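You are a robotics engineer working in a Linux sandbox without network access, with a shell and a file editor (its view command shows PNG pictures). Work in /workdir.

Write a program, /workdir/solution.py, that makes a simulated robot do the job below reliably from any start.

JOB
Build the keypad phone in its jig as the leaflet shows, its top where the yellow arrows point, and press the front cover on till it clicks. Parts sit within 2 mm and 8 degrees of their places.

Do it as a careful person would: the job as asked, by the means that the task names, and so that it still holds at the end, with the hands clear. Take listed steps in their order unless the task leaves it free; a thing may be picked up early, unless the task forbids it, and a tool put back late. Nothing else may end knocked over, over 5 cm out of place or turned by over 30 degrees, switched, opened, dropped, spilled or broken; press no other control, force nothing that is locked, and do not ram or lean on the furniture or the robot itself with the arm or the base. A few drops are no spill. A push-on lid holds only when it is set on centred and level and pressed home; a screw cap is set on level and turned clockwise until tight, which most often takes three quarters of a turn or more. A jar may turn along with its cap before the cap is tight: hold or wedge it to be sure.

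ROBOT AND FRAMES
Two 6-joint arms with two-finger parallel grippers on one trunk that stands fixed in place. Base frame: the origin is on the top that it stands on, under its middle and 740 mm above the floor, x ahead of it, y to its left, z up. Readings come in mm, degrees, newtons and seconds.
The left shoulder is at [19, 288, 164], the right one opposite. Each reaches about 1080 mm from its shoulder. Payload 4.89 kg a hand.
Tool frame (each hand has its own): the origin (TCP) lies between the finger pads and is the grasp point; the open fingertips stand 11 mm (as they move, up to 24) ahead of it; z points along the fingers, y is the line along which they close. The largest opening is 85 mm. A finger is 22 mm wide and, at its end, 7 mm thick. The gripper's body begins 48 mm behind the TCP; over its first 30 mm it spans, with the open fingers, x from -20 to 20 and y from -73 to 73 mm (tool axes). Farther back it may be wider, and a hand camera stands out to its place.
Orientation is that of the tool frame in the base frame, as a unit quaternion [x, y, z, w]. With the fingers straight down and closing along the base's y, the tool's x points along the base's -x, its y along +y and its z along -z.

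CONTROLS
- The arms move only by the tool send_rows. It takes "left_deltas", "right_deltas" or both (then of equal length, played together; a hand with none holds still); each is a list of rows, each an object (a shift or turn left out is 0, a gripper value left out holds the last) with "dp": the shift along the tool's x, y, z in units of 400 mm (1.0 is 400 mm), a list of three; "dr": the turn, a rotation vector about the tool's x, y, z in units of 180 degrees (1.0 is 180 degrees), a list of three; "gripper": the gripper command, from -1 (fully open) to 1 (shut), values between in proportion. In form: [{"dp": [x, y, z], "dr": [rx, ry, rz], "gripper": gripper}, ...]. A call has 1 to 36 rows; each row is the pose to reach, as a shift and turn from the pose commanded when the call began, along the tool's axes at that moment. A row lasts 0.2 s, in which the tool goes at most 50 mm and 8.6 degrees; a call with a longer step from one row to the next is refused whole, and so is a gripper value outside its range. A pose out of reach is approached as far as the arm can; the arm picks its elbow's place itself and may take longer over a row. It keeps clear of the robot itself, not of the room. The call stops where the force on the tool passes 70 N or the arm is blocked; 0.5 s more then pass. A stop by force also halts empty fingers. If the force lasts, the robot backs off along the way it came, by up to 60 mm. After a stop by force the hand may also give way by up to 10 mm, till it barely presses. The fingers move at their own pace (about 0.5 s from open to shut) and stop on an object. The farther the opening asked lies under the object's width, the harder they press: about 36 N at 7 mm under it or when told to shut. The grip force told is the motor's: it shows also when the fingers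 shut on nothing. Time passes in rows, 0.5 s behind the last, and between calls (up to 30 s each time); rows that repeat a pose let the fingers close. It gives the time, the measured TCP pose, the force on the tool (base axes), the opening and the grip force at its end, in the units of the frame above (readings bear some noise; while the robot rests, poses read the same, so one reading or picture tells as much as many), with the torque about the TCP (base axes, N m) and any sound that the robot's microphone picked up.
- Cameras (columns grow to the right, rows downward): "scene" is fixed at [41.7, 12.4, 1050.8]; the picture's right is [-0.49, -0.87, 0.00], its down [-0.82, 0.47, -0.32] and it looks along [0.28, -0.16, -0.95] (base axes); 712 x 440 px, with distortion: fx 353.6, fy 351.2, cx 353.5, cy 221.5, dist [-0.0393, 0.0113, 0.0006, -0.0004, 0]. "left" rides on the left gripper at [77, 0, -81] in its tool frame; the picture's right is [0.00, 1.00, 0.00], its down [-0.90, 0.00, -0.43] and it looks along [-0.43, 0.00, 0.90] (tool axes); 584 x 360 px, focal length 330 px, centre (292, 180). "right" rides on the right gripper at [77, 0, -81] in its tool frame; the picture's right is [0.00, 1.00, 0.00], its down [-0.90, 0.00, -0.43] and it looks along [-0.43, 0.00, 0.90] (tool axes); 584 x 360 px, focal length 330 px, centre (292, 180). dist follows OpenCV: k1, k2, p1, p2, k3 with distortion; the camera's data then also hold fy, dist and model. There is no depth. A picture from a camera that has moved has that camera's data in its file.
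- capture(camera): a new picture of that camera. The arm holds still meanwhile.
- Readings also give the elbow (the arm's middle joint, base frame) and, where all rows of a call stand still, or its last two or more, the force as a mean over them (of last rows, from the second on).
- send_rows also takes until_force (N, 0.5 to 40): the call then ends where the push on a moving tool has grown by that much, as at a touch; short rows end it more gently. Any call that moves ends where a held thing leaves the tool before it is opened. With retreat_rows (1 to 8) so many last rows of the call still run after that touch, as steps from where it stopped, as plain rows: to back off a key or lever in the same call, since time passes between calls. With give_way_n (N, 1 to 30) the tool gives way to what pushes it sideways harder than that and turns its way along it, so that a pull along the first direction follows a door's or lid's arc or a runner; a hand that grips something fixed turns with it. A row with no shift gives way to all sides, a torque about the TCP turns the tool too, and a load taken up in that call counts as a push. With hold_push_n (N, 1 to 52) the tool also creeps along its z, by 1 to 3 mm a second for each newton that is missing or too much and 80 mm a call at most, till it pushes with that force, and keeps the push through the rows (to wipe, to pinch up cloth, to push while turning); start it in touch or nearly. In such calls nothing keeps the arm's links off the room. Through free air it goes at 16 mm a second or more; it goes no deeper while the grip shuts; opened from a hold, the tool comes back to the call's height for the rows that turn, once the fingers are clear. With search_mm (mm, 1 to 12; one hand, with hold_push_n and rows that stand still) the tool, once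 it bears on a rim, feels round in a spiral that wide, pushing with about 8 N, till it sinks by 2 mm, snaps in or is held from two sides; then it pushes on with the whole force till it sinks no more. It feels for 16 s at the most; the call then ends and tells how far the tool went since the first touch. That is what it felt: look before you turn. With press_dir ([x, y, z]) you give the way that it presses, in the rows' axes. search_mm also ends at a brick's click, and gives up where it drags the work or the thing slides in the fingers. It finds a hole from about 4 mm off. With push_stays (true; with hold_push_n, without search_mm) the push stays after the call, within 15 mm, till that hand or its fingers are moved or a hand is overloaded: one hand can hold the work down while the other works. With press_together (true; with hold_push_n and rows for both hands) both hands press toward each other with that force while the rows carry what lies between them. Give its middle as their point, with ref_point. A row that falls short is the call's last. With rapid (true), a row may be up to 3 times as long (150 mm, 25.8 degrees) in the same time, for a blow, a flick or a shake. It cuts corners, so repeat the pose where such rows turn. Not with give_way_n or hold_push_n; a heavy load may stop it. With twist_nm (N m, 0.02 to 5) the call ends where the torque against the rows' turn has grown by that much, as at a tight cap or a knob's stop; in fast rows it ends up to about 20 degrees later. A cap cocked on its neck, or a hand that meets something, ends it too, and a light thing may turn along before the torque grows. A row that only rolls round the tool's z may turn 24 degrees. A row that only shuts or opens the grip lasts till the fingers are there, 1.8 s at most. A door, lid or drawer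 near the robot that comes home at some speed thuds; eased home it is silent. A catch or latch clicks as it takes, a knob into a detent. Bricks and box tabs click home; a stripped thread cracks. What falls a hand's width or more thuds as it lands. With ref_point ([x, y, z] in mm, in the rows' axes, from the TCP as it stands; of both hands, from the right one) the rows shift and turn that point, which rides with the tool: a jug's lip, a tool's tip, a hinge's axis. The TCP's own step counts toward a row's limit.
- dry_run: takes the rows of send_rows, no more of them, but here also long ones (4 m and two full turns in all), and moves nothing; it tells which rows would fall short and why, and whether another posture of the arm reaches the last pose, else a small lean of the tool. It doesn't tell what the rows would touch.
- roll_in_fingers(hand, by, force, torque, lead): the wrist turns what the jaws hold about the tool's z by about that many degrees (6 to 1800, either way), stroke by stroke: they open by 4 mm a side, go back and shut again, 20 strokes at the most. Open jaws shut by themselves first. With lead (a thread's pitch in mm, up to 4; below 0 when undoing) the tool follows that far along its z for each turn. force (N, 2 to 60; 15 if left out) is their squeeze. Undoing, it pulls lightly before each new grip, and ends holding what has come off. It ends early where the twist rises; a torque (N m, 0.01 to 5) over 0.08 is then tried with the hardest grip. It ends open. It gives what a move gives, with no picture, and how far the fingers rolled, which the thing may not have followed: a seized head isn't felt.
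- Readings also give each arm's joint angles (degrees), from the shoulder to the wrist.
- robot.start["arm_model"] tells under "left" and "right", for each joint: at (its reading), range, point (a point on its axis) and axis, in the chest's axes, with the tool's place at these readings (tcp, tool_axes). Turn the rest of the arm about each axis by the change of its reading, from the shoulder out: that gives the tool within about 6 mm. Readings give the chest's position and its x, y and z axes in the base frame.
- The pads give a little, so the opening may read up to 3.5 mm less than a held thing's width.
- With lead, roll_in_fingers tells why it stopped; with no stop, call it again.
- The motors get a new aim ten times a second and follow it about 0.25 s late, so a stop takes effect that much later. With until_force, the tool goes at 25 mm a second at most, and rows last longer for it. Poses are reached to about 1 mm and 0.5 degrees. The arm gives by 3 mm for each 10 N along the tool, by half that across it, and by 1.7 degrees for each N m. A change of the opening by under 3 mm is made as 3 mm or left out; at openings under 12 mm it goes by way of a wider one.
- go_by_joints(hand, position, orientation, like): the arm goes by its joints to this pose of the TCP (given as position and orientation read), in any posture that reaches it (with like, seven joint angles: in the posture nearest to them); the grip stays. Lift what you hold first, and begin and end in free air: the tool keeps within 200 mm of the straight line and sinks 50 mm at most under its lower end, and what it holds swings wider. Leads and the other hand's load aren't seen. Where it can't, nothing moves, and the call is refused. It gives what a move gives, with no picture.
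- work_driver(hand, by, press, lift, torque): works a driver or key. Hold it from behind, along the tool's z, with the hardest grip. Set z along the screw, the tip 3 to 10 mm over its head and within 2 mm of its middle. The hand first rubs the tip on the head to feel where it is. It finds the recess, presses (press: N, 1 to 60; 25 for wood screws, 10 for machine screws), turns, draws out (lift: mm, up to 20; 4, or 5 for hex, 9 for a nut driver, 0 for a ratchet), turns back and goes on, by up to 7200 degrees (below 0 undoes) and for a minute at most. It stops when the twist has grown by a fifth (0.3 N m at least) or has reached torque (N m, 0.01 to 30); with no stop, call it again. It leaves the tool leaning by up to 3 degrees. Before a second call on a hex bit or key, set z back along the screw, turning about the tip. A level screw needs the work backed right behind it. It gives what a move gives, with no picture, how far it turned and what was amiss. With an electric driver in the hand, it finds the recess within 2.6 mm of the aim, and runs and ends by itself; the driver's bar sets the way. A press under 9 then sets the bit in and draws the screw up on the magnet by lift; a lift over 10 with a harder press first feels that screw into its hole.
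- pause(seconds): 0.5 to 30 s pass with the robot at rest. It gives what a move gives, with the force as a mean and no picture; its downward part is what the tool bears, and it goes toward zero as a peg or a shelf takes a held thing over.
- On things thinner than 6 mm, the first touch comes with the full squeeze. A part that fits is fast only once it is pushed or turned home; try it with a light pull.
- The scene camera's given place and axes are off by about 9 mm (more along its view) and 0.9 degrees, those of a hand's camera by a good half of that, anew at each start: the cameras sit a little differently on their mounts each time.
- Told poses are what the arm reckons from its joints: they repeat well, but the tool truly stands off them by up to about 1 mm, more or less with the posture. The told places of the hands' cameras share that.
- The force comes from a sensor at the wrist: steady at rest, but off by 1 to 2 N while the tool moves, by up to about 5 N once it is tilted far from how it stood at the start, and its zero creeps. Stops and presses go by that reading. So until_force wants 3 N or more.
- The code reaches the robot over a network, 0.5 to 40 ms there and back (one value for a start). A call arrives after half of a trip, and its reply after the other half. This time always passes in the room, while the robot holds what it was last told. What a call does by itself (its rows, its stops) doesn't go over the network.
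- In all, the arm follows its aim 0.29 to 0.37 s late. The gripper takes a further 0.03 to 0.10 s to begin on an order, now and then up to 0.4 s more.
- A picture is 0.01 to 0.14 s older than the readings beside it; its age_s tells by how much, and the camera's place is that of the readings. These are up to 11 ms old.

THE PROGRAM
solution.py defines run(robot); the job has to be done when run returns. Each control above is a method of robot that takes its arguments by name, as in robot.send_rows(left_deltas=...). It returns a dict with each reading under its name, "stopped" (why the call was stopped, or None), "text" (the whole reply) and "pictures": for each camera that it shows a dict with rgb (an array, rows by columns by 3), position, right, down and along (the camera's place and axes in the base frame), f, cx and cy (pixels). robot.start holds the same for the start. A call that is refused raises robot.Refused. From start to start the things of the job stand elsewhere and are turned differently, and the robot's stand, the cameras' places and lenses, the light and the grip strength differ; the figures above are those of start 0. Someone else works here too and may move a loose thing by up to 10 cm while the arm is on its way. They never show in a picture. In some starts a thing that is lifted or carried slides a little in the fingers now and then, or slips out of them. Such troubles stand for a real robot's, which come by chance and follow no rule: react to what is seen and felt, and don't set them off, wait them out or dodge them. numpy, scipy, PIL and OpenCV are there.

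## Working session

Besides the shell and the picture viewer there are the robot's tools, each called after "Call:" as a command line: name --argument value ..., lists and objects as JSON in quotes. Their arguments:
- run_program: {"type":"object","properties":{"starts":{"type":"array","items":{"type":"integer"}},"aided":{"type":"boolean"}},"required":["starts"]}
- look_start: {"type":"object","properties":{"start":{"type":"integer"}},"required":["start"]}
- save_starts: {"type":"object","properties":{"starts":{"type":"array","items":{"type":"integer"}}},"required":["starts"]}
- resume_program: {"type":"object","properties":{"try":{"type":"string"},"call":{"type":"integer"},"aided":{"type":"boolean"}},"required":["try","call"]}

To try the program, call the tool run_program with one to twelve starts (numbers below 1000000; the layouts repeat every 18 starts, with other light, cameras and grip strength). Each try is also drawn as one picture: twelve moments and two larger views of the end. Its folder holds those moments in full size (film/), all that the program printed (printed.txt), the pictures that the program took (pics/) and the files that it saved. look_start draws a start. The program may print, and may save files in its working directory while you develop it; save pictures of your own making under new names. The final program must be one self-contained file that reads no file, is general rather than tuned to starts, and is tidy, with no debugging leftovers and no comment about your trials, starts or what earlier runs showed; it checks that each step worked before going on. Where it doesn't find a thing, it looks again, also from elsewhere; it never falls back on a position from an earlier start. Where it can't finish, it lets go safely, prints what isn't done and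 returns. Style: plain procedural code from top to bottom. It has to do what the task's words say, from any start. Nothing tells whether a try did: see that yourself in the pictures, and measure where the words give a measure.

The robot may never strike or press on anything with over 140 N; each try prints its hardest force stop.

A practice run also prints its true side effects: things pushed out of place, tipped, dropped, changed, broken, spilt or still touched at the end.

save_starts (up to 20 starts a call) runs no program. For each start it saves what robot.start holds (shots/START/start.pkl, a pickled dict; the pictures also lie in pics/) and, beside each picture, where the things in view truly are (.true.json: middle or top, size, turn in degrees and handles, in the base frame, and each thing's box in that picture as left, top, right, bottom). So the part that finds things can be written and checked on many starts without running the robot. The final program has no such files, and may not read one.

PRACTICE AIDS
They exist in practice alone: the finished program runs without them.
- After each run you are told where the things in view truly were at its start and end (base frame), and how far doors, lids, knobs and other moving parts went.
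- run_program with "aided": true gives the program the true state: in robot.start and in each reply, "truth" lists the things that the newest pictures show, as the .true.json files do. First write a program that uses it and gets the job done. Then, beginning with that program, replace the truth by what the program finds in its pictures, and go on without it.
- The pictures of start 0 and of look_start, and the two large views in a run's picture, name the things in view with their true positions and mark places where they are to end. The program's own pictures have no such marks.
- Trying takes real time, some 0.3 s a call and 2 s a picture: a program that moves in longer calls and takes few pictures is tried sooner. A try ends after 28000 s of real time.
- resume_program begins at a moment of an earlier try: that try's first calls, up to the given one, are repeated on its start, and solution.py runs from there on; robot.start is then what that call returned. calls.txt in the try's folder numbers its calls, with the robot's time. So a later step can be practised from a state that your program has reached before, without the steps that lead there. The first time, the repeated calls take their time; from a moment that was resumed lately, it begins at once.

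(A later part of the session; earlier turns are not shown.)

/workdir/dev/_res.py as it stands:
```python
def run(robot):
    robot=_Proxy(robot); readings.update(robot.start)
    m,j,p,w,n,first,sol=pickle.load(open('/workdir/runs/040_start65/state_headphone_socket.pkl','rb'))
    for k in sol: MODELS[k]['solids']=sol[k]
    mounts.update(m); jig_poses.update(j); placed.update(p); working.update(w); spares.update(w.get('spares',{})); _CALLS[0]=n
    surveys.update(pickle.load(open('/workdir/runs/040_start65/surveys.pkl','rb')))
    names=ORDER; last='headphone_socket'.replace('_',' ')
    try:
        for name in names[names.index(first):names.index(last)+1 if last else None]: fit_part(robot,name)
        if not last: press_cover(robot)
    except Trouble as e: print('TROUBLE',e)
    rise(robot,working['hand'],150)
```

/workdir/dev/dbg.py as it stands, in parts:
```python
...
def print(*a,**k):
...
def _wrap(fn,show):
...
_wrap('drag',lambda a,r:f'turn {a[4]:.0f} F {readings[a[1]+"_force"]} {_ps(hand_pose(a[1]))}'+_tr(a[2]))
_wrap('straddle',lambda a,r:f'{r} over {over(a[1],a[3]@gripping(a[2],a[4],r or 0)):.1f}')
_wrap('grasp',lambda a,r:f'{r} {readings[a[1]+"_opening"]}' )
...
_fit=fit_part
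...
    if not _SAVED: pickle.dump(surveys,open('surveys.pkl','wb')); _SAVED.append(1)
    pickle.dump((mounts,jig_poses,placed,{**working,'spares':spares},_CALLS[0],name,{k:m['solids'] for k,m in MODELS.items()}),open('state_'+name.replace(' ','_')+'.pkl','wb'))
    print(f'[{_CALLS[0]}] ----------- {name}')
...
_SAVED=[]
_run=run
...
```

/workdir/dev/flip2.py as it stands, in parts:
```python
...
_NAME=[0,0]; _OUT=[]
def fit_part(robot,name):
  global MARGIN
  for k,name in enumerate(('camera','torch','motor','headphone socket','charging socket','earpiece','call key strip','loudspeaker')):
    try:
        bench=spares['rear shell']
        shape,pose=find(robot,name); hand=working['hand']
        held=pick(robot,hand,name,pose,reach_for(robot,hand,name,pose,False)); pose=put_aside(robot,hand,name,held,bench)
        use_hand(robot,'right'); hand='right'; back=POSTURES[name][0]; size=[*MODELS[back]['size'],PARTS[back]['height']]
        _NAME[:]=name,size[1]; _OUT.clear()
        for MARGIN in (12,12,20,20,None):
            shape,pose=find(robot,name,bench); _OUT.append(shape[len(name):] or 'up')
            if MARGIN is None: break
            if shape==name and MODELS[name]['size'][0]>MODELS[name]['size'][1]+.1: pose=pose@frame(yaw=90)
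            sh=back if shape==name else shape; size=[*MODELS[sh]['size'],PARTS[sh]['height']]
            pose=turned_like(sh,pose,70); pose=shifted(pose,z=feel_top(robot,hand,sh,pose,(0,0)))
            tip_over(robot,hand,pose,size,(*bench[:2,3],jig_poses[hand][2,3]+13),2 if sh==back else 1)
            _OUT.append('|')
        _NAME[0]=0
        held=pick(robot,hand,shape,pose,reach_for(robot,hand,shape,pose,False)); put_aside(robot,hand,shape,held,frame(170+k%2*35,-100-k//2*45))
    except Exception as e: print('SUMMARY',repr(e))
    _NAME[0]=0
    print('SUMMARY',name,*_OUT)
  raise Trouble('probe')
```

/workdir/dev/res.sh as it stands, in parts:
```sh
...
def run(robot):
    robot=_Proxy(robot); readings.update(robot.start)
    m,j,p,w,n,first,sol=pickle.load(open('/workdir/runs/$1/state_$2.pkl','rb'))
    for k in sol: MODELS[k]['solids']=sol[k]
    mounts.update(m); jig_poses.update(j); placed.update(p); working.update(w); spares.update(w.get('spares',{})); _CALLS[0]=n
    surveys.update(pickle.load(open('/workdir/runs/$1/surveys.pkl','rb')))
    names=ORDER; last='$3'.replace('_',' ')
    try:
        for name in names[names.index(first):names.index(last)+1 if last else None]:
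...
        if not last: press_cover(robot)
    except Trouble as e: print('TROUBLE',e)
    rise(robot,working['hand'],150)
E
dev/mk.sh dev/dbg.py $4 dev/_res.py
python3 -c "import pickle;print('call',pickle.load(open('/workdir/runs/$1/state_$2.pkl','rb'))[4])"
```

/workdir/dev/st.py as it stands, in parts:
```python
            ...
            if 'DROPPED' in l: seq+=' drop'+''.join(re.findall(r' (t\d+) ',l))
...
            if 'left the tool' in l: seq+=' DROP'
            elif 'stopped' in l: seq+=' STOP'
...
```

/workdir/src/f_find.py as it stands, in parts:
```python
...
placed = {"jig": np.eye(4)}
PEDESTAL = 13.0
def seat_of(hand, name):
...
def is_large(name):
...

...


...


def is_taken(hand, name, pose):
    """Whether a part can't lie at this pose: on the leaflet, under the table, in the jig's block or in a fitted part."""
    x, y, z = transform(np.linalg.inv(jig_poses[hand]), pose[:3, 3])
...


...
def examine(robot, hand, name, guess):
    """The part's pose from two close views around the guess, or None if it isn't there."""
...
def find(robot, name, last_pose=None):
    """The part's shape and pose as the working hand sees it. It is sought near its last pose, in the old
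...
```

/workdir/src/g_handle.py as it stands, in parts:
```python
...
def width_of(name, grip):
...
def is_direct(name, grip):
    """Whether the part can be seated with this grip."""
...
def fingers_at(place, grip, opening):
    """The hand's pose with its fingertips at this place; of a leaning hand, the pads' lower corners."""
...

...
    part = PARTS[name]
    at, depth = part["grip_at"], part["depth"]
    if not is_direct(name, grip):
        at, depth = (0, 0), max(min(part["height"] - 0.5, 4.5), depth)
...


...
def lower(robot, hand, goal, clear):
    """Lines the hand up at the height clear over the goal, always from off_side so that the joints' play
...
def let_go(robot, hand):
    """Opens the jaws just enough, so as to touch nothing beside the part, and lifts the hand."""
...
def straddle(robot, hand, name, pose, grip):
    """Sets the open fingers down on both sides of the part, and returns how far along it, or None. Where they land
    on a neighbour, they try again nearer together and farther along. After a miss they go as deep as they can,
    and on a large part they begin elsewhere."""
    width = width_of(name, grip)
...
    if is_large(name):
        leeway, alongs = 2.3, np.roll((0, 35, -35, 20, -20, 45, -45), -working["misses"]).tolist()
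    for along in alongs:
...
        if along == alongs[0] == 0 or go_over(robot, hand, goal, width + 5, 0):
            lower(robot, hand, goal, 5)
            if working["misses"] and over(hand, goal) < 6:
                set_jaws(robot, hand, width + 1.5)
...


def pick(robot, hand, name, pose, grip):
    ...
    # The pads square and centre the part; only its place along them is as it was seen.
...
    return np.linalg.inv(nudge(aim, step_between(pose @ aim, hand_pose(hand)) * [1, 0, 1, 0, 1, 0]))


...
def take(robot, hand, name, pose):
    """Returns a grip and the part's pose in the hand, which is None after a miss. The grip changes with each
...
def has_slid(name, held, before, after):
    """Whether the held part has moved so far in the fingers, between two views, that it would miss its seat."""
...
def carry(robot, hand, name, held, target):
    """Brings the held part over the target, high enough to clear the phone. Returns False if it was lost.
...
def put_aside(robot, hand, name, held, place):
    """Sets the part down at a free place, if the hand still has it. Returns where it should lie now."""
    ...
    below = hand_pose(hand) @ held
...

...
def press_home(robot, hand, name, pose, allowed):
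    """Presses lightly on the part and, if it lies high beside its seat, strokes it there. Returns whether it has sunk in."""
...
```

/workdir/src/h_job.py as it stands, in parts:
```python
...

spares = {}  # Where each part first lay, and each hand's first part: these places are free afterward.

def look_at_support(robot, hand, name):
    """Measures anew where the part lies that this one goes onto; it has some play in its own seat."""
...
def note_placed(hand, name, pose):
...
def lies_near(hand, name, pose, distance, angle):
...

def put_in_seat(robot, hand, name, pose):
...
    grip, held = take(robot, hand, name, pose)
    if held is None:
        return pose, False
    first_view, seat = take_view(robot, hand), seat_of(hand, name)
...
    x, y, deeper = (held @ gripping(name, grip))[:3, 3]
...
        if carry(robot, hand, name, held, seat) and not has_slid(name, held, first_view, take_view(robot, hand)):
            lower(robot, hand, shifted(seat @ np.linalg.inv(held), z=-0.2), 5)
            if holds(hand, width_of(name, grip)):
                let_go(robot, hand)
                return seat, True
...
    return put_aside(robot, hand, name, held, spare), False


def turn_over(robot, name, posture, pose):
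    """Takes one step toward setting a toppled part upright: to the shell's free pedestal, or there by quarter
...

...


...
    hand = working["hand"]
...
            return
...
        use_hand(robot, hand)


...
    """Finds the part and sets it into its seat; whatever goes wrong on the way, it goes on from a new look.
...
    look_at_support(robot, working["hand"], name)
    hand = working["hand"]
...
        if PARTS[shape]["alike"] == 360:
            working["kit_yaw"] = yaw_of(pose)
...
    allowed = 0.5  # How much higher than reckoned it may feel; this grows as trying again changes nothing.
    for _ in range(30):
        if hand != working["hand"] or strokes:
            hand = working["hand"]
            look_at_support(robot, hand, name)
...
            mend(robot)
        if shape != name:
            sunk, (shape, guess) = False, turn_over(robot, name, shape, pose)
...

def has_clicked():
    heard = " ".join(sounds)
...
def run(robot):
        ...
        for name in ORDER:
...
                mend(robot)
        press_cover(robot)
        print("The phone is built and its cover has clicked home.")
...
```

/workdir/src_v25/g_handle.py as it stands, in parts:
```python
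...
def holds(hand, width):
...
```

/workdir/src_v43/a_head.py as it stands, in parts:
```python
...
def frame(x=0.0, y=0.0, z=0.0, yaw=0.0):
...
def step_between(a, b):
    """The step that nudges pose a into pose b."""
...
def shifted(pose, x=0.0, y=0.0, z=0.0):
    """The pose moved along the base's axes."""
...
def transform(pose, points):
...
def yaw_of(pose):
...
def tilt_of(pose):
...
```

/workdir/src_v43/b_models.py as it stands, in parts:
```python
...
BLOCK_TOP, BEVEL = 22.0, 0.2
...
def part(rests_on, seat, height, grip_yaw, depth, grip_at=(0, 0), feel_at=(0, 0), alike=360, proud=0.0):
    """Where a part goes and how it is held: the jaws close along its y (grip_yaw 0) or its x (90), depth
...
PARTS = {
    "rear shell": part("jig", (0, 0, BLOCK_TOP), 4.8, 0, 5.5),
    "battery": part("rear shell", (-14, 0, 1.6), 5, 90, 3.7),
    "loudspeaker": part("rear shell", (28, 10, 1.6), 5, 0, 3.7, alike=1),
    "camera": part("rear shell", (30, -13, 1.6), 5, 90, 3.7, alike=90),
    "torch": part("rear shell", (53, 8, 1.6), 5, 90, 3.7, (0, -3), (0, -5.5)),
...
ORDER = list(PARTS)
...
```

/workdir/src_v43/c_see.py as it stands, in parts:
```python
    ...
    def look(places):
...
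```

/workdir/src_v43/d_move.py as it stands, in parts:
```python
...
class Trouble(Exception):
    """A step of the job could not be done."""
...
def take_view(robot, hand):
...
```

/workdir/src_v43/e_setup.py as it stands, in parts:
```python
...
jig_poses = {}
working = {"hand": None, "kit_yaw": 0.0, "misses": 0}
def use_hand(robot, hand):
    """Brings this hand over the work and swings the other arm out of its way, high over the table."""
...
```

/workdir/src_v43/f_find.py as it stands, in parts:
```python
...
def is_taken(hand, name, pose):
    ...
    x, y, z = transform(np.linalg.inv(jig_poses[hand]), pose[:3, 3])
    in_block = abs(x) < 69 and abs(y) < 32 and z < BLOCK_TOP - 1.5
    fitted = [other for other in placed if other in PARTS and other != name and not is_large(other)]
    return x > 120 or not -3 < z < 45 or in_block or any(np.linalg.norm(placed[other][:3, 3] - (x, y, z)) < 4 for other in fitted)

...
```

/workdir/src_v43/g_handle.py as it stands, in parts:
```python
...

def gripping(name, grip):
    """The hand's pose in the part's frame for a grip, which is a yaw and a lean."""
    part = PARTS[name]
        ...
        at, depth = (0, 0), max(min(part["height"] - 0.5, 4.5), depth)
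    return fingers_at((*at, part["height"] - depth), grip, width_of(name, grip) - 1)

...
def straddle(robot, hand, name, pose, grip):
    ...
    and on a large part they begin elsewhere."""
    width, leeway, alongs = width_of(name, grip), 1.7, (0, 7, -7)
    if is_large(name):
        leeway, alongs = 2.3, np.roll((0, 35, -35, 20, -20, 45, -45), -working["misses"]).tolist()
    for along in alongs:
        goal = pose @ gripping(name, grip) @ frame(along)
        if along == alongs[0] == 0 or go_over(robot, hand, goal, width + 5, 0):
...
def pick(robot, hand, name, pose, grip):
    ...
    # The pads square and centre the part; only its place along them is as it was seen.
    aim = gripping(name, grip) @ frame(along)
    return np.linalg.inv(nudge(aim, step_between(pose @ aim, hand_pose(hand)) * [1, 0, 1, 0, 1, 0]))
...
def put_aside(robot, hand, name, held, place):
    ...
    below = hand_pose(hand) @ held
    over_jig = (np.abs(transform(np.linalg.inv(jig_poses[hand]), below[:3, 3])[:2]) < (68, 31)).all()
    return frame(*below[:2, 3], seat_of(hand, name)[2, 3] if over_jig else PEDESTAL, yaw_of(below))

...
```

```bash
cd /workdir; cp -r src src_v43; python3 - <<'E'
def sub(p,a,b):
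    s=open(p).read(); assert s.count(a)==1,(p,a); open(p,'w').write(s.replace(a,b))
G='src/g_handle.py'; H='src/h_job.py'; F='src/f_find.py'
sub(G,'''def gripping(name, grip):
    """The hand's pose in the part's frame for a grip, which is a yaw and a lean."""''','''def gripping(name, grip, along=0.0):
    """The hand's pose in the part's frame for a grip, which is a yaw and a lean, so far along the pads."""''')
sub(G,'''    return fingers_at((*at, part["height"] - depth), grip, width_of(name, grip) - 1)''',
'''    return fingers_at(transform(frame(*at, part["height"] - depth, grip[0]), [along, 0, 0]), grip, width_of(name, grip) - 1)''')
sub(G,'''    width, leeway, alongs = width_of(name, grip), 1.7, (0, 7, -7)
    if is_large(name):
        leeway, alongs = 2.3, np.roll((0, 35, -35, 20, -20, 45, -45), -working["misses"]).tolist()
    for along in alongs:
        goal = pose @ gripping(name, grip) @ frame(along)''','''    width = width_of(name, grip)
    leeway, alongs = (2.6, (0, 2.5, -2.5)) if grip[1] else (1.7, (0, 7, -7))
    if is_large(name):
        leeway, alongs = 2.3, np.roll((0, 35, -35, 20, -20, 45, -45), -working["misses"]).tolist()
    for along in alongs:
        goal = pose @ gripping(name, grip, along)''')
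sub(G,'aim = gripping(name, grip) @ frame(along)','aim = gripping(name, grip, along)')
sub(G,'''    over_jig = (np.abs(transform(np.linalg.inv(jig_poses[hand]), below[:3, 3])[:2]) < (68, 31)).all()
    return frame(*below[:2, 3], seat_of(hand, name)[2, 3] if over_jig else PEDESTAL, yaw_of(below))''',
'''    return frame(*below[:2, 3], seat_of(hand, name)[2, 3] if is_over_phone(hand, below) else PEDESTAL, yaw_of(below))''')
sub(F,'''def is_taken(''','''def is_over_phone(hand, pose):
    return (np.abs(step_between(jig_poses[hand], pose)[:2]) < (68, 31)).all()


def uncovered_parts():
    """The small parts that are fitted and still in sight."""
    support = "main board" if "main board" in placed else "rear shell"
    return [name for name in ORDER if name in placed and PARTS[name]["rests_on"] == support and not is_large(name)]


def is_taken(''')
sub(F,'''    in_block = abs(x) < 69 and abs(y) < 32 and z < BLOCK_TOP - 1.5
    fitted = [other for other in placed if other in PARTS and other != name and not is_large(other)]
    return x > 120 or not -3 < z < 45 or in_block or any(np.linalg.norm(placed[other][:3, 3] - (x, y, z)) < 4 for other in fitted)''',
'''    in_block = is_over_phone(hand, pose) and z < BLOCK_TOP - 1.5
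    in_part = any(np.linalg.norm(placed[other][:3, 3] - (x, y, z)) < 4 for other in uncovered_parts() if other != name)
    return x > 120 or not -3 < z < 45 or in_block or in_part''')
s=open(H).read()
old=s[s.index('def put_in_seat'):s.index('def turn_over')]
new='''def put_in_seat(robot, hand, name, pose):
    """Picks the part up and brings it to its seat. It goes to a free place instead if the grip doesn't suit the seat,
    if it slides, or if the parts under it want a look. Returns where it should be now, and whether that is its seat."""
    grip, held = take(robot, hand, name, pose)
    if held is None:
        return pose, False
    first_view, seat = take_view(robot, hand), seat_of(hand, name)
    ready = not (is_over_phone(hand, pose) and uncovered_parts()) if is_large(name) else tilt_of(pose) < 6
    x, y, deeper = (held @ gripping(name, grip))[:3, 3]
    if ready and is_direct(name, grip) and np.hypot(x, y) < 3 and deeper < 0.9:
        if carry(robot, hand, name, held, seat) and not has_slid(name, held, first_view, take_view(robot, hand)):
            lower(robot, hand, shifted(seat @ np.linalg.inv(held), z=-0.2), 5)
            if holds(hand, width_of(name, grip)):
                let_go(robot, hand)
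                return seat, True
    spare = spares[name] if is_large(name) else spares.get(hand, spares["rear shell"])
    return put_aside(robot, hand, name, held, spare), False


'''
s=s.replace(old,new)
old=s[s.index('def fit_part'):s.index('def has_clicked')]
new='''def is_still_seated(robot, hand, name):
    pose = examine(robot, hand, name, seat_of(hand, name))
    return pose is not None and lies_near(hand, name, pose, 2.2, 10) and (pose - seat_of(hand, name))[2, 3] < 1.5


def mend(robot):
    """Sets back any fitted parts that the work beside or on top of them has pushed out of their seats."""
    hand = working["hand"]
    for _ in range(6):
        name = next((name for name in uncovered_parts() if not is_still_seated(robot, hand, name)), None)
        if name is None:
            return
        del placed[name]
        fit_part(robot, name, seat_of(hand, name))
        use_hand(robot, hand)


def fit_part(robot, name, last_pose=None):
    """Finds the part and sets it into its seat; whatever goes wrong on the way, it goes on from a new look.
    Returns whether it has stirred among the fitted parts."""
    look_at_support(robot, working["hand"], name)
    hand = working["hand"]
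    shape, pose = find(robot, name, last_pose)
    if last_pose is None:
        spares[name] = pose
        spares.setdefault(working["hand"], pose)
        if PARTS[shape]["alike"] == 360:
            working["kit_yaw"] = yaw_of(pose)
    strokes, stirred, working["misses"] = 0, False, 0
    allowed = 0.5  # How much higher than reckoned it may feel; this grows as trying again changes nothing.
    for _ in range(30):
        if hand != working["hand"] or strokes:
            hand = working["hand"]
            look_at_support(robot, hand, name)
        if is_over_phone(hand, pose):
            stirred = True
        elif stirred and is_large(name):
            stirred = False
            mend(robot)
        if shape != name:
            sunk, (shape, guess) = False, turn_over(robot, name, shape, pose)
        elif lies_near(hand, name, pose, 5, 20) and strokes < 2:
            guess, sunk = seat_of(hand, name), press_home(robot, hand, name, pose, allowed)
            strokes, allowed = strokes + 1, allowed + 0.05
        else:
            guess, in_seat = put_in_seat(robot, hand, name, pose)
            sunk = in_seat and press_home(robot, hand, name, guess, allowed)
            strokes = 0
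        pose = examine(robot, working["hand"], shape, guess)
        if pose is None:
            shape, pose = find(robot, name, guess)
        elif sunk and lies_near(hand, name, pose, 1.9, 9):
            note_placed(hand, name, pose)
            return stirred
    raise Trouble(f"the {name} could not be seated")


'''
s=s.replace(old,new)
s=s.replace('''            fit_part(robot, name)
        press_cover''','''            if fit_part(robot, name) and not is_large(name):
                mend(robot)
        press_cover''')
s=s.replace('spares = {}','spares = {}  # Where each part first lay, and each hand\'s first part: these places are free afterward.')
open(H,'w').write(s)
sub('dev/dbg.py','''def fit_part(robot,name):
''','''def fit_part(robot,name,last_pose=None):
    if last_pose is not None:
        print('      MEND',name); return _fit(robot,name,last_pose)
''')
sub('dev/dbg.py','''    _fit(robot,name)
''','''    return _fit(robot,name)
_wrap('is_still_seated',lambda a,r:f'{a[2]} {r}')
''')
sub('dev/dbg.py',"a[3]@gripping(a[2],a[4])@frame(r or 0)","a[3]@gripping(a[2],a[4],r or 0)")
sub('dev/res.sh','if last else None]: fit_part(robot,name)','if last else None]:\n            if fit_part(robot,name) and not is_large(name): mend(robot)')
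sub('dev/st.py',"            if 'left the tool' in l: seq+=' DROP'","            if 'MEND' in l: seq+=' MEND('+l.split()[1]+')'\n            if 'left the tool' in l: seq+=' DROP'")
E
dev/mk.sh dev/dbg.py dev/drop3.py
```

```text
1410 solution.py
```

```bash
cd /workdir && ls runs | tail -5 && wc -l solution.py src/* && cat dev/drop3.py
```

```text
040_start70
040_start71
041_start63
042_start63
043_start65
  1410 solution.py
    54 src/a_head.py
   172 src/b_models.py
   240 src/c_see.py
   104 src/d_move.py
   109 src/e_setup.py
   171 src/f_find.py
   291 src/g_handle.py
   168 src/h_job.py
  2719 total

# drop every small part once near the end of its carry
_carry=carry; _DROPPED=set()
SKIP=('rear shell','main board','front cover')
def carry(robot,hand,name,held,target):
    if name in _DROPPED or name not in ORDER or name in SKIP or np.abs(target-seat_of(hand,name)).max()>1e-6: return _carry(robot,hand,name,held,target)
    _DROPPED.add(name)
    rng=np.random.default_rng(int(abs(hand_pose(hand)[0,3])*1000))
    above = at_height(target, seat_of(hand, name)[2, 3] + 14) @ np.linalg.inv(held)
    rise(robot,hand,above[2,3],pace=12); a=hand_pose(hand); way=line(hand,a,above,2); p=way[-1-int(rng.uniform(2,20))]
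    lean=rng.uniform(0,50) if name in POSTURES else rng.uniform(0,12)
    p=nudge(p,[0,0,0,0,lean,0])
    if near_leaflet(p,40) or not reachable(robot,hand,p): p=nudge(p,[0,0,0,0,-lean,0]); lean=0
    p=shifted(p,*((way[-1]@held)[:3,3]*[0,0,1]-(p@held)[:3,3]*[0,0,1]+[0,0,1.5]))
    move(robot,hand,p,hold=1); w=readings[hand+'_opening']; set_jaws(robot,hand,w+10); take_view(robot,hand)
    print('      DROPPED lean %.0f'%lean,_tr(name)); move(robot,hand,shifted(nudge(p,[0,0,0,0,-lean,0]),z=5))
    return False
```

```bash
cd /workdir && cat src/a_head.py src/b_models.py src/c_see.py
```

```text
"""Builds the keypad phone in its jig and presses the front cover on.

Lengths are in mm, angles in degrees, poses are 4 x 4 matrices. A part's own frame has
its origin in the middle of its foot, x toward the phone's top, y to the left and z up.
"""
from itertools import product

import cv2
import numpy as np
from scipy.optimize import least_squares
from scipy.spatial.transform import Rotation


# ---------------------------------------------------------------- poses

def frame(x=0.0, y=0.0, z=0.0, yaw=0.0):
    return nudge(np.eye(4), [x, y, z, 0, 0, yaw])


def nudge(pose, step):
    """The pose after a shift and a turn (rotation vector) along its own axes."""
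    change = np.eye(4)
    change[:3, :3] = Rotation.from_rotvec(step[3:], degrees=True).as_matrix()
    change[:3, 3] = step[:3]
    return pose @ change


def step_between(a, b):
    """The step that nudges pose a into pose b."""
    change = np.linalg.inv(a) @ b
    return np.r_[change[:3, 3], Rotation.from_matrix(change[:3, :3]).as_rotvec(degrees=True)]


def shifted(pose, x=0.0, y=0.0, z=0.0):
    """The pose moved along the base's axes."""
    return frame(x, y, z) @ pose


def transform(pose, points):
    return np.asarray(points, float) @ pose[:3, :3].T + pose[:3, 3]


def yaw_of(pose):
    return np.degrees(np.arctan2(pose[1, 0], pose[0, 0]))


def tilt_of(pose):
    return np.degrees(np.arccos(min(abs(pose[2, 2]), 1.0)))


def wrap(angle, period=360.0):
    return (angle + period / 2) % period - period / 2


# ---------------------------------------------------------------- what the things look like

def rect(x, y, length, width, z, colour, corner=0.5):
    """A patch of one colour on a thing; the colour None makes it a window."""
    outline = np.array([[1, 1], [-1, 1], [-1, -1], [1, -1]]) * [length / 2, width / 2] + [x, y]
    return outline, z, colour, corner


def disc(x, y, diameter, z, colour):
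    angles = np.radians(np.arange(0, 360, 22.5))
    return np.c_[np.cos(angles), np.sin(angles)] * diameter * 0.51 + [x, y], z, colour, 0.0


def arrow(y, z, colour):
    half = np.array([[19.6, 9.3], [19.6, 3.2], [-45.3, 3.2]])
    return np.vstack([[[48.3, 0]], half, half[::-1] * [1, -1]]) + [0, y], z, colour, 1.2


def log_colour(rgb):
    return np.log(np.asarray(rgb, np.float32) + 15)


def make_model(patches, outlined=True, glossy=False, plain=False, solids=(), sure=0.45):
    """Paints the patches over each other and samples their edges and their colours.

    An edge's normal points away from its inner colour. Its contrast is zero where it
    borders on whatever lies behind the thing. On a glossy thing only hues count.
    Solids are boxes, given by two corners, that may hide edges. A sighting counts
    from the quality sure on.
    """
    low, high = patches[0][0].min(0), patches[0][0].max(0)
    origin, scale = low - 3, 10
    colours = list(dict.fromkeys([None] + [patch[2] for patch in patches]))
    painting = np.zeros(((high - low + 6) * scale).astype(int)[::-1], np.uint8)
    heights = np.zeros(painting.shape, np.float32)
    for outline, z, colour, _ in patches:
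        corners = [np.round((outline - origin) * scale).astype(np.int32)]
        cv2.fillPoly(painting, corners, colours.index(colour))
        cv2.fillPoly(heights, corners, z)

    edges = []
    for outline, z, colour, corner in patches if outlined else patches[1:]:
        for a, b in zip(outline, np.roll(outline, -1, 0)):
            along = (b - a) / np.linalg.norm(b - a)
            length = np.linalg.norm(b - a) - 2 * corner
            count = max(1, round(1.3 * np.sqrt(length)))
            for t in corner + (np.arange(count) + 0.5) / count * length:
                point, normal = a + t * along, np.array([along[1], -along[0]])
                cells = np.round((point + np.outer([-0.4, 0.4], normal) - origin) * scale).astype(int)
                inner, outer = painting[cells[:, 1], cells[:, 0]].tolist()
                if colours[inner] != colour:
                    continue
                if not inner:
                    inner, outer, normal = outer, inner, -normal
                contrast = log_colour(colours[outer or inner]) - log_colour(colours[inner])
                contrast -= glossy * contrast.mean()
                if colour and not outer:
                    point = point - BEVEL * normal
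                if not outer or np.linalg.norm(contrast) > 0.2:
                    edges.append([*point, z, *normal, 0, *contrast, inner * 16 + outer if outer else 0])
    edges = np.array(edges + [[x, y, 0, *rest] for x, y, _, *rest in edges if plain])
    kinds, counts = np.unique(edges[:, 9], return_inverse=True, return_counts=True)[1:]

    spots = []
    for index, colour in enumerate(colours):
        depth = cv2.distanceTransform(((painting == index) & (heights > 0)).astype(np.uint8), cv2.DIST_L2, 5)
        if depth.any():
            rows, columns = np.nonzero(depth >= min(0.7 * depth.max(), (1.2 if colour else 4) * scale))
            chosen = np.linspace(0, len(rows) - 1, 24 if index < 2 else 9).astype(int)
            rows, columns = rows[chosen], columns[chosen]
            places = np.c_[np.c_[columns, rows] / scale + origin, heights[rows, columns]]
            spots.append({"colour": log_colour(colour or colours[1]), "window": not colour, "places": places})

    face = cv2.erode((painting > 0).astype(np.uint8), np.ones((19, 19), np.uint8))
    pitch = 4 if face.shape[1] < 300 else 8
    rows, columns = np.array(np.nonzero(face[::pitch, ::pitch])) * pitch
    return {"points": edges[:, :3], "normals": edges[:, 3:6], "contrast": edges[:, 6:9].astype(np.float32),
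            "kinds": kinds, "weights": 1 / (counts[kinds] * len(counts)), "spots": spots,
            "face": np.c_[np.c_[columns, rows] / scale + origin, heights[rows, columns]],
            "size": high - low, "level": float(np.median(edges[edges[:, 2] > 0, 2])),
            "glossy": glossy, "plain": plain, "solids": list(solids), "sure": sure}


BLACK, WHITE, GOLD, TEAL = (32, 33, 35), (224, 228, 234), (228, 192, 105), (56, 142, 152)
GREEN, ORANGE, PALE, GREY = (55, 133, 76), (205, 104, 34), (190, 192, 197), (120, 122, 126)
YELLOW, BRASS = (215, 170, 25), (165, 138, 75)
BLOCK_TOP, BEVEL = 22.0, 0.2

JIG = make_model([rect(0, 0, 180, 113, 8.0, (80, 80, 83)), arrow(44, 8.2, YELLOW), arrow(-44, 8.2, YELLOW)]
                 + [disc(x, y, 7.3, 8.4, PALE) for x in (-82, 82) for y in (-49, 49)],
                 outlined=False, solids=[np.array([[-68, -31, 0], [68, 31, BLOCK_TOP + 2]])])
MODELS = {
    "rear shell": make_model([
        rect(0, 0, 126, 54, 3.5, TEAL, 9), rect(-14, 0, 30, 20.5, 1.6, PALE), disc(28, 10, 11.2, 1.6, BLACK),
        rect(30, -13, 5.6, 5.6, 1.6, BLACK), rect(53, 8, 5.6, 7.4, 1.6, PALE), rect(51, -9, 8.2, 4.6, 1.6, GREEN),
        rect(-54, 10, 5.6, 6.8, 1.6, PALE), rect(-52, -12, 4.4, 9.3, 1.6, ORANGE)]),
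    "battery": make_model([
        rect(0, 0, 50, 34, 5, PALE, 2), rect(22.85, 0, 4.3, 34, 5, BLACK),
        rect(22.8, -6.7, 2.7, 2.2, 5, GOLD), rect(22.8, -10.7, 2.7, 2.2, 5, GOLD)]),
    "loudspeaker": make_model([disc(0, 0, 18, 5, BLACK), disc(0, 0, 10.3, 5, GREY), disc(0, 0, 4.75, 5, BLACK)]),
    "camera": make_model([rect(0, 0, 10, 10, 5, BLACK, 1), disc(0, 0, 7.8, 5, (181, 156, 99)), disc(0, 0, 5.25, 5, (49, 54, 74))]),
    "torch": make_model([
        rect(0, 0, 9, 12, 5, WHITE, 1), rect(-2.3, 2, 2.5, 1.8, 5, GOLD), rect(-2.3, -2, 2.5, 1.8, 5, GOLD),
        rect(3.8, 0, 1.4, 5.6, 5, (219, 198, 83))]),
    "headphone socket": make_model([rect(0, 0, 14, 8, 5, GREEN, 1), rect(-4.2, 2, 2.7, 2, 5, GOLD), rect(-4.2, -2, 2.7, 2, 5, GOLD)]),
    "charging socket": make_model([
        rect(0, 0, 9, 11, 5, (135, 137, 140), 1), rect(2.8, 2.05, 2.7, 2, 5, BRASS), rect(2.8, -2.05, 2.7, 2, 5, BRASS)], glossy=True),
    "motor": make_model([rect(0, 0, 7, 15, 5, ORANGE, 1), rect(0, 0, 3.8, 6, 5, GREY)]),
    "main board": make_model([rect(0, 0, 120, 49, 1.2, (50, 100, 75), 7)] + [
        disc(x, y, 5, 1.2, (248, 225, 140)) for x in (-10.5, -26.5, -34.5, -42.5, -50.5) for y in (-11.7, 0, 11.7)]),
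    "display": make_model([
        rect(0, 0, 46, 38, 3.6, WHITE), rect(3, 0, 37.6, 35.5, 3.6, (35, 42, 65), 1.5),
        rect(-19.6, 0, 4.4, 19.7, 3.6, (200, 120, 60))], outlined=False),
    "earpiece": make_model([rect(0, 0, 7, 14, 3.6, PALE, 2), rect(0, 0, 3.4, 9.7, 3.6, BLACK, 1)], sure=0.59),
    "call key strip": make_model([
        rect(0, 0, 9, 34.4, 6.3, (70, 72, 76)), rect(0, 11.7, 9, 11, 6.3, (50, 160, 75)), rect(0, -11.7, 9, 11, 6.3, (205, 50, 45))]),
    "keypad": make_model(
        [rect(0, 0, 30.6, 34.4, 6.3, (45, 45, 48), 1), rect(-10.9, 11.7, 2.5, 2.5, 6.3, PALE)]
        + [rect(x, y, 4.6, 3.4, 6.3, PALE, 1) for x in (-12, -4, 4, 12) for y in (-11.7, 0, 11.7) if (x, y) != (-12, 11.7)]),
    "front cover": make_model([
        rect(0, 0, 126, 54, 10.3, TEAL, 9), rect(54, 0, 1.6, 11.7, 10.3, (32, 68, 73)), rect(26.1, 0, 35.6, 33.6, 10.3, None, 1),
        rect(-10.6, 0, 12, 36.8, 10.3, None, 1), rect(-38.5, 0, 34, 37, 10.3, None, 1)]),
}


def part(rests_on, seat, height, grip_yaw, depth, grip_at=(0, 0), feel_at=(0, 0), alike=360, proud=0.0):
    """Where a part goes and how it is held: the jaws close along its y (grip_yaw 0) or its x (90), depth
    below its top; grip_at and feel_at keep the fingers off the shell's pins. It looks the same turned by
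    alike, and stands proud by so much till it is pressed home."""
    return {"rests_on": rests_on, "seat": frame(*seat), "height": height, "grip_yaw": grip_yaw,
            "depth": depth, "grip_at": grip_at, "feel_at": feel_at, "alike": alike, "proud": proud}


# In the leaflet's order.
PARTS = {
    "rear shell": part("jig", (0, 0, BLOCK_TOP), 4.8, 0, 5.5),
    "battery": part("rear shell", (-14, 0, 1.6), 5, 90, 3.7),
    "loudspeaker": part("rear shell", (28, 10, 1.6), 5, 0, 3.7, alike=1),
    "camera": part("rear shell", (30, -13, 1.6), 5, 90, 3.7, alike=90),
    "torch": part("rear shell", (53, 8, 1.6), 5, 90, 3.7, (0, -3), (0, -5.5)),
    "headphone socket": part("rear shell", (51, -9, 1.6), 5, 90, 3.7, (0, -2), (0, 6.5)),
    "charging socket": part("rear shell", (-54, 10, 1.6), 5, 90, 3.7),
    "motor": part("rear shell", (-52, -12, 1.6), 5, 90, 3.7, alike=180),
    "main board": part("rear shell", (0, 0, 7.3), 2.6, 0, 4.6),
    "display": part("main board", (23, 0, 1.2), 3.4, 0, 3.2),
    "earpiece": part("main board", (54, 0, 1.2), 3.3, 0, 3.1, (4.5, 0), alike=180),
    "call key strip": part("main board", (-10.5, 0, 1.2), 6.3, 0, 3.5, (-2, 0)),
    "keypad": part("main board", (-38.5, 0, 1.2), 6.3, 0, 3.5, (-5, 0)),
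    "front cover": part("rear shell", (0, 0, 3.5), 10.3, 0, 6.0, proud=1.5),
}
ORDER = list(PARTS)


def add_postures(name, colour):
    """Adds the part as it lies on its back or side, a plain box, and returns the names of these postures."""
    (short, long), height, is_round = sorted(MODELS[name]["size"]), PARTS[name]["height"], PARTS[name]["alike"] == 1
    postures = {name + " on its back": (short, height)}
    if not is_round:
        postures[name + " on its side"] = height, short
    for posture, (length, top) in postures.items():
        outline = disc(0, 0, long / 1.02, top, colour) if is_round else rect(0, 0, length, long, top, colour, 1)
        MODELS[posture] = make_model([outline], plain=True, sure=0.7)
        PARTS[posture] = {**PARTS[name], "height": top, "grip_yaw": 0, "depth": min(top - 1, 4.5),
                          "grip_at": (0, 0), "feel_at": (0, 0), "alike": 1 if is_round else 180}
    return list(postures)


POSTURES = {name: add_postures(name, colour) for name, colour in (
    ("loudspeaker", BLACK), ("camera", BLACK), ("torch", WHITE), ("headphone socket", GREEN), ("charging socket", PALE),
    ("motor", ORANGE), ("earpiece", PALE), ("call key strip", (70, 72, 76)))}


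# ---------------------------------------------------------------- seeing

# A hand's pose is its tool frame turned upright: z back along the fingers, x away from the camera.
UPRIGHT_TOOL = np.diag([-1.0, 1.0, -1.0, 1.0])
TOLD_MOUNT = UPRIGHT_TOOL @ nudge(frame(76.9, 0.1, -81.4, 90), [0, 0, 0, -25.45, 0, 0])
FLAT, LEVEL, FREE = [9, 9, 0, 0, 0, 9], [9, 9, 9, 0, 0, 9], [9, 9, 9, 3, 3, 9]
mounts = {}


def tip_length(opening):
    """How far the fingertips stand ahead of the TCP; they swing on an arc."""
    return np.sqrt(57.0 ** 2 - (opening / 2 - 5.5) ** 2) - 32.6


def make_view(hand, picture, position, opening):
    """A picture with the hand's pose and a mask of the pixels that the fingers leave free.
    The fingers are grey, which gives the white balance."""
    pose = frame(*position)
    axes = np.array([picture["right"], picture["down"], picture["along"]]).T
    pose[:3, :3] = Rotation.from_matrix(axes @ TOLD_MOUNT[:3, :3].T).as_matrix()
    view = {"hand": hand, "pose": pose, "f": picture["f"], "centre": np.array([picture["cx"], picture["cy"]]) - 0.5}
    fingers = np.zeros(picture["rgb"].shape[:2], np.uint8)
    tip, gap = tip_length(opening), opening / 2
    section = [(gap, -tip), (gap + 7, -tip), (gap + 15, 20 - tip), (gap + 15, 50 - tip), (gap, 50 - tip)]
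    for side in (-1, 1):
        pixels = project(view, transform(pose, [(x, side * y, z) for x in (-11, 11) for y, z in section]))
        cv2.fillConvexPoly(fingers, cv2.convexHull(np.round(pixels).astype(np.int32)), 1)
    view["free"] = cv2.erode(1 - fingers, np.ones((5, 5), np.uint8), borderValue=0)
    logs = log_colour(cv2.blur(picture["rgb"], (5, 5)))
    hues = logs - logs.mean(2, keepdims=True)
    cast = np.median(hues[cv2.erode(fingers, np.ones((25, 25), np.uint8), borderValue=0) > 0], axis=0)
    cast = np.median(hues[np.linalg.norm(hues - cast, axis=2) < 0.1], axis=0)
    view["rgb"] = (picture["rgb"].astype(np.float32) + 15) * np.exp(-cast) - 14
    return view


def camera_of(view):
    return view["pose"] @ mounts.get(view["hand"], TOLD_MOUNT)


def project(view, points):
    camera = camera_of(view)
    local = (points - camera[:3, 3]) @ camera[:3, :3]
    return local[..., :2] / np.maximum(local[..., 2:], 1.0) * view["f"] + view["centre"]


def sample(image, pixels, mode=cv2.INTER_LINEAR):
    return cv2.remap(image, np.asarray(pixels, np.float32), None, mode)


def footprint(view, z):
    """Where the picture's corners lie on the level z."""
    camera = camera_of(view)
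    corners = np.array([[1, 1], [1, -1], [-1, -1], [-1, 1]]) * view["centre"] / view["f"]
    rays = np.c_[corners, np.ones(4)] @ camera[:3, :3].T
    return (camera[:3, 3] + rays * (z - camera[2, 3]) / np.minimum(rays[:, 2:], -0.4))[:, :2]


def likeness(logs, spot, gain=-0.1, leeway=0.6):
    """How well log colours match a model's spot: strict about hue, lenient about saturation and brightness."""
    difference = logs - spot["colour"]
    brightness = difference @ np.full(3, 1 / 3, np.float32)
    tint = spot["colour"] - spot["colour"].mean()
    saturation = np.linalg.norm(tint) + 1e-6
    paler = (difference @ (tint / saturation)) ** 2
    hue = np.einsum("...k,...k", difference, difference) - 3 * brightness ** 2 - paler
    match = np.exp(-0.5 * (hue / (0.1 + 0.06 * saturation) ** 2 + paler / (0.1 + 0.4 * saturation) ** 2
                           + ((brightness - gain) / leeway) ** 2))
    return 1 - match if spot["window"] else match


def search(view, model, foot, centre=None, radius=0.0, yaws=None, count=1):
    """The best level poses of a model in a view, found on a plan of the view at the model's height."""
    z, extent = foot + model["level"], np.linalg.norm(model["size"]) / 2
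    cell = float(np.clip(extent / 35, 0.6, 1.5))
    corners = footprint(view, z)
    low, high = corners.min(0), corners.max(0)
    if centre is not None:
        low, high = np.maximum(low, centre[:2] - radius), np.minimum(high, centre[:2] + radius)
    if (high - low).min() < 2 * cell:
        return []
    if yaws is None:
        yaws = np.linspace(0, 360, max(24, round(2.2 * extent / cell)), endpoint=False)
    pad = int(extent / cell) + 2
    nx, ny = ((high - low) / cell).astype(int)
    xs, ys = (low[i] + cell * np.arange(-pad, n + pad) for i, n in enumerate((nx, ny)))
    pixels = project(view, np.dstack([*np.meshgrid(xs, ys), np.full((len(ys), len(xs)), z)]))
    blur = 0.35 * cell * view["f"] / (camera_of(view)[2, 3] - z)
    logs = log_colour(sample(cv2.GaussianBlur(view["rgb"], (0, 0), blur), pixels))
    box = np.ones((3, 3), np.uint8)
    hidden = cv2.erode(sample(view["free"], pixels, cv2.INTER_NEAREST), box) == 0
    gx, gy = (cv2.Sobel(logs, cv2.CV_32F, d, 1 - d, scale=0.25) for d in (1, 0))
    xx, xy, yy = (np.einsum("ijk,ijk->ij", a, b) for a, b in ((gx, gx), (gx, gy), (gy, gy)))

    answers = {}
    for kind in range(model["kinds"].max() + 1):
        contrast = model["contrast"][model["kinds"] == kind][0]
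        size = np.linalg.norm(contrast)
        power = np.maximum(xx + yy, max(0.3 * size, 0.12) ** 2)
        if size:
            ax, ay = (g @ (contrast / size) / np.sqrt(power) for g in (gx, gy))
        for way in range(16):
            c, s = float(np.cos(way * np.pi / 8)), float(np.sin(way * np.pi / 8))
            answer = np.maximum(c * ax + s * ay, 0) if size else (c * c * xx + 2 * c * s * xy + s * s * yy) / power
            answers[kind, way] = cv2.dilate(np.where(hidden, np.float32(0.3), answer * answer), box)
    colours = [np.where(hidden, 0.3, likeness(logs, spot)).astype(np.float32) for spot in model["spots"]]

    best, best_yaw = np.zeros((ny, nx), np.float32), np.zeros((ny, nx), np.float32)
    for yaw in yaws:
        turn = frame(yaw=yaw)
        ways = np.round((np.degrees(np.arctan2(*model["normals"][:, 1::-1].T)) + yaw) / 22.5).astype(int) % 16
        terms = [(answers[kind, way], 0.5 * weight) for kind, way, weight in zip(model["kinds"], ways, model["weights"])]
        for image, spot in zip(colours, model["spots"]):
            terms += [(image, 0.5 / len(colours) / len(spot["places"]))] * len(spot["places"])
        places = np.vstack([model["points"]] + [spot["places"] for spot in model["spots"]])
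        score = np.zeros((ny, nx), np.float32)
        for (image, weight), (i, j) in zip(terms, np.round(transform(turn, places)[:, :2] / cell).astype(int) + pad):
            cv2.scaleAdd(image[j:j + ny, i:i + nx], weight, score, dst=score)
        best_yaw[score > best] = yaw
        best = np.maximum(best, score)

    poses = []
    for _ in range(count):
        j, i = np.unravel_index(best.argmax(), best.shape)
        if best[j, i] > 0.4:
            poses.append(frame(low[0] + i * cell, low[1] + j * cell, foot, best_yaw[j, i]))
        cv2.circle(best, (int(i), int(j)), int(model["size"].min() / cell), 0, -1)
    return poses


def in_sight(view, model, pose, points):
    """Which of the model's points are in the picture and hidden by neither the fingers nor its solids."""
    seen = sample(view["free"], project(view, transform(pose, points))[None], cv2.INTER_NEAREST)[0] > 0
    eye = transform(np.linalg.inv(pose), camera_of(view)[:3, 3])
    for corners in model["solids"]:
        crossings = (corners[:, None] - points) / (eye - points + 1e-9)
        seen &= np.maximum(crossings.min(0).max(1), 0) >= crossings.max(0).min(1)
    return seen


def find_edges(view, model, pose, reach):
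    """Looks for each of the model's edges within reach (pixels) across its expected place."""
    points, normals = transform(pose, model["points"]), model["normals"] @ pose[:3, :3].T
    size = np.linalg.norm(model["contrast"], axis=1)
    to_eye = camera_of(view)[:3, 3] - points
    wall = (normals * to_eye).sum(1) / to_eye[:, 2]
    clear = np.where(model["points"][:, 2] == 0, wall > 0.25, (wall < 0.06) | (size > 0) | model["plain"])
    seen = in_sight(view, model, pose, model["points"]) & clear
    pixels = project(view, points)
    along = project(view, points + 0.2 * np.cross(pose[:3, 2], normals)) - pixels
    along /= np.linalg.norm(along, axis=1, keepdims=True) + 1e-9
    across = along[:, ::-1] * [-1, 1]
    offsets = np.arange(-reach - 1.5, reach + 1.6, 0.5)
    lines = pixels[:, None] + across[:, None] * offsets[:, None]
    profile = sum(sample(view["rgb"], lines + k * along[:, None], cv2.INTER_CUBIC) for k in (-0.7, 0, 0.7)).clip(0) / 3
    if model["glossy"]:
        profile[size > 0] *= 128 / (profile[size > 0].mean(2, keepdims=True) + 1)
    rise = profile[:, 4:] - profile[:, :-4]
    jump = log_colour(profile[:, 4:]) - log_colour(profile[:, :-4])
    strength = np.linalg.norm(jump, axis=2)
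    expected = model["contrast"] / np.maximum(size, 1e-6)[:, None]
    agreement = np.where(size[:, None] > 0, (jump * expected[:, None]).sum(2) / (strength + 1e-6), 1.0)
    slope = np.linalg.norm(rise, axis=2) * (agreement > 0.5)
    offsets = offsets[2:-2]
    left, middle, right = slope[:, :-2], slope[:, 1:-1], slope[:, 2:]
    peaks = (middle >= left) & (middle > right) & (strength[:, 1:-1] > np.maximum(0.15 * size, 0.07)[:, None])
    merit = peaks * np.sqrt(middle) * np.exp(-(offsets[1:-1] / (reach + 0.5)) ** 2)
    rows, best = np.arange(len(points)), merit.argmax(1)
    left, middle, right = left[rows, best], middle[rows, best], right[rows, best]
    offset = offsets[best + 1] + 0.25 * (left - right) / np.minimum(left - 2 * middle + right, -1e-6)
    found = seen & (merit[rows, best] > 0)
    return {"seen": seen, "found": found, "offset": offset, "points": model["points"][found],
            "pixels": (pixels + across * offset[:, None])[found], "across": across[found]}


def edge_misfit(views, edges, pose):
    return np.concatenate([((project(view, transform(pose, e["points"])) - e["pixels"]) * e["across"]).sum(1)
                           for view, e in zip(views, edges)])


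def refine(views, model, pose, freedom=FLAT, reaches=(4, 2.5, 1.5)):
    """Fits the pose to the edges in the views; freedom is the leeway along and about its axes."""
    freedom = np.array(freedom, float)
    for reach in reaches:
        edges = [find_edges(view, model, pose, reach) for view in views]
        solution = least_squares(lambda x: np.r_[edge_misfit(views, edges, nudge(pose, x * freedom)), x],
                                 np.zeros(6), loss="cauchy", f_scale=reach / 3, max_nfev=12, xtol=1e-3, ftol=1e-3)
        pose = nudge(pose, solution.x * freedom)
    return pose


def stands_out(view, model, pose):
    """From 0 to 1: whether a plain box shows an even face that differs from its surroundings all round,
    or else lies in the open, with no edge on its face or near it."""
    logs = log_colour(cv2.blur(view["rgb"], (3, 3)))
    tops, inner = model["points"][:, 2] > 0, model["face"] * [0.8, 0.8, 1]

    def look(places):
        return sample(logs, project(view, transform(pose, places))[None])[0]

    def calm(places):
        changes = [look(places + step) - look(places - step) for step in ([0.4, 0, 0], [0, 0.4, 0])]
        return (np.linalg.norm(changes, axis=(0, 2)) < 0.12).mean()

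    face, rim = look(inner), look((model["points"] + 1.3 * model["normals"])[tops])
    face, rim = (np.linalg.norm(colours - np.median(face, axis=0), axis=1) for colours in (face, rim))
    distinct = (rim > max(0.12, 1.5 * np.percentile(face, 90))).mean() * (face < 0.22).mean()
    return max(distinct, calm(inner) * calm((model["points"] + 5 * model["normals"])[~tops])) ** 3


def quality(view, model, pose):
    """From 0 to 1: how well the view bears out the model's edges and colours at this pose."""
    edges = find_edges(view, model, pose, 1.5)
    weights = model["weights"] * edges["seen"]
    hits = edges["found"] * np.exp(-(edges["offset"] / 1.3) ** 4)
    seen = []
    for spot in model["spots"]:
        places = spot["places"][in_sight(view, model, pose, spot["places"])]
        if len(places):
            seen.append((spot, log_colour(sample(view["rgb"], project(view, transform(pose, places))[None]))))
    gains = [np.median(logs - spot["colour"]) for spot, logs in seen if not spot["window"]]
    if not gains or len(seen) < min(2, len(model["spots"])):
        return 0.0
    gain = np.clip(np.mean(gains), -0.5, 0.3)
    matches = [likeness(logs, spot, gain, 0.4).mean() for spot, logs in seen]
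    score = weights @ hits / max(weights.sum(), 0.4) * np.sqrt(np.mean(matches) * min(matches) ** 0.5)
    return float(score * stands_out(view, model, pose) if model["plain"] else score)


def sightings(view, model, foot, centre=None, radius=0.0, yaws=None, count=2):
    """The places in a view that look like the model, as (quality, pose), the best first."""
    hits, size = [], model["size"].max()
    freedom, reaches = (FREE, (7, 5, 3, 1.5)) if size > 100 else (LEVEL if size > 30 else FLAT, (4, 2.5, 1.5))
    for pose in search(view, model, foot, centre, radius, yaws, count):
        turns = (0, 180) if yaws is None else (0,)
        poses = [refine([view], model, pose @ frame(yaw=turn), freedom, reaches) for turn in turns]
        hits.append(max(((quality(view, model, pose), pose) for pose in poses), key=lambda hit: hit[0]))
    return sorted(hits, key=lambda hit: -hit[0])
```

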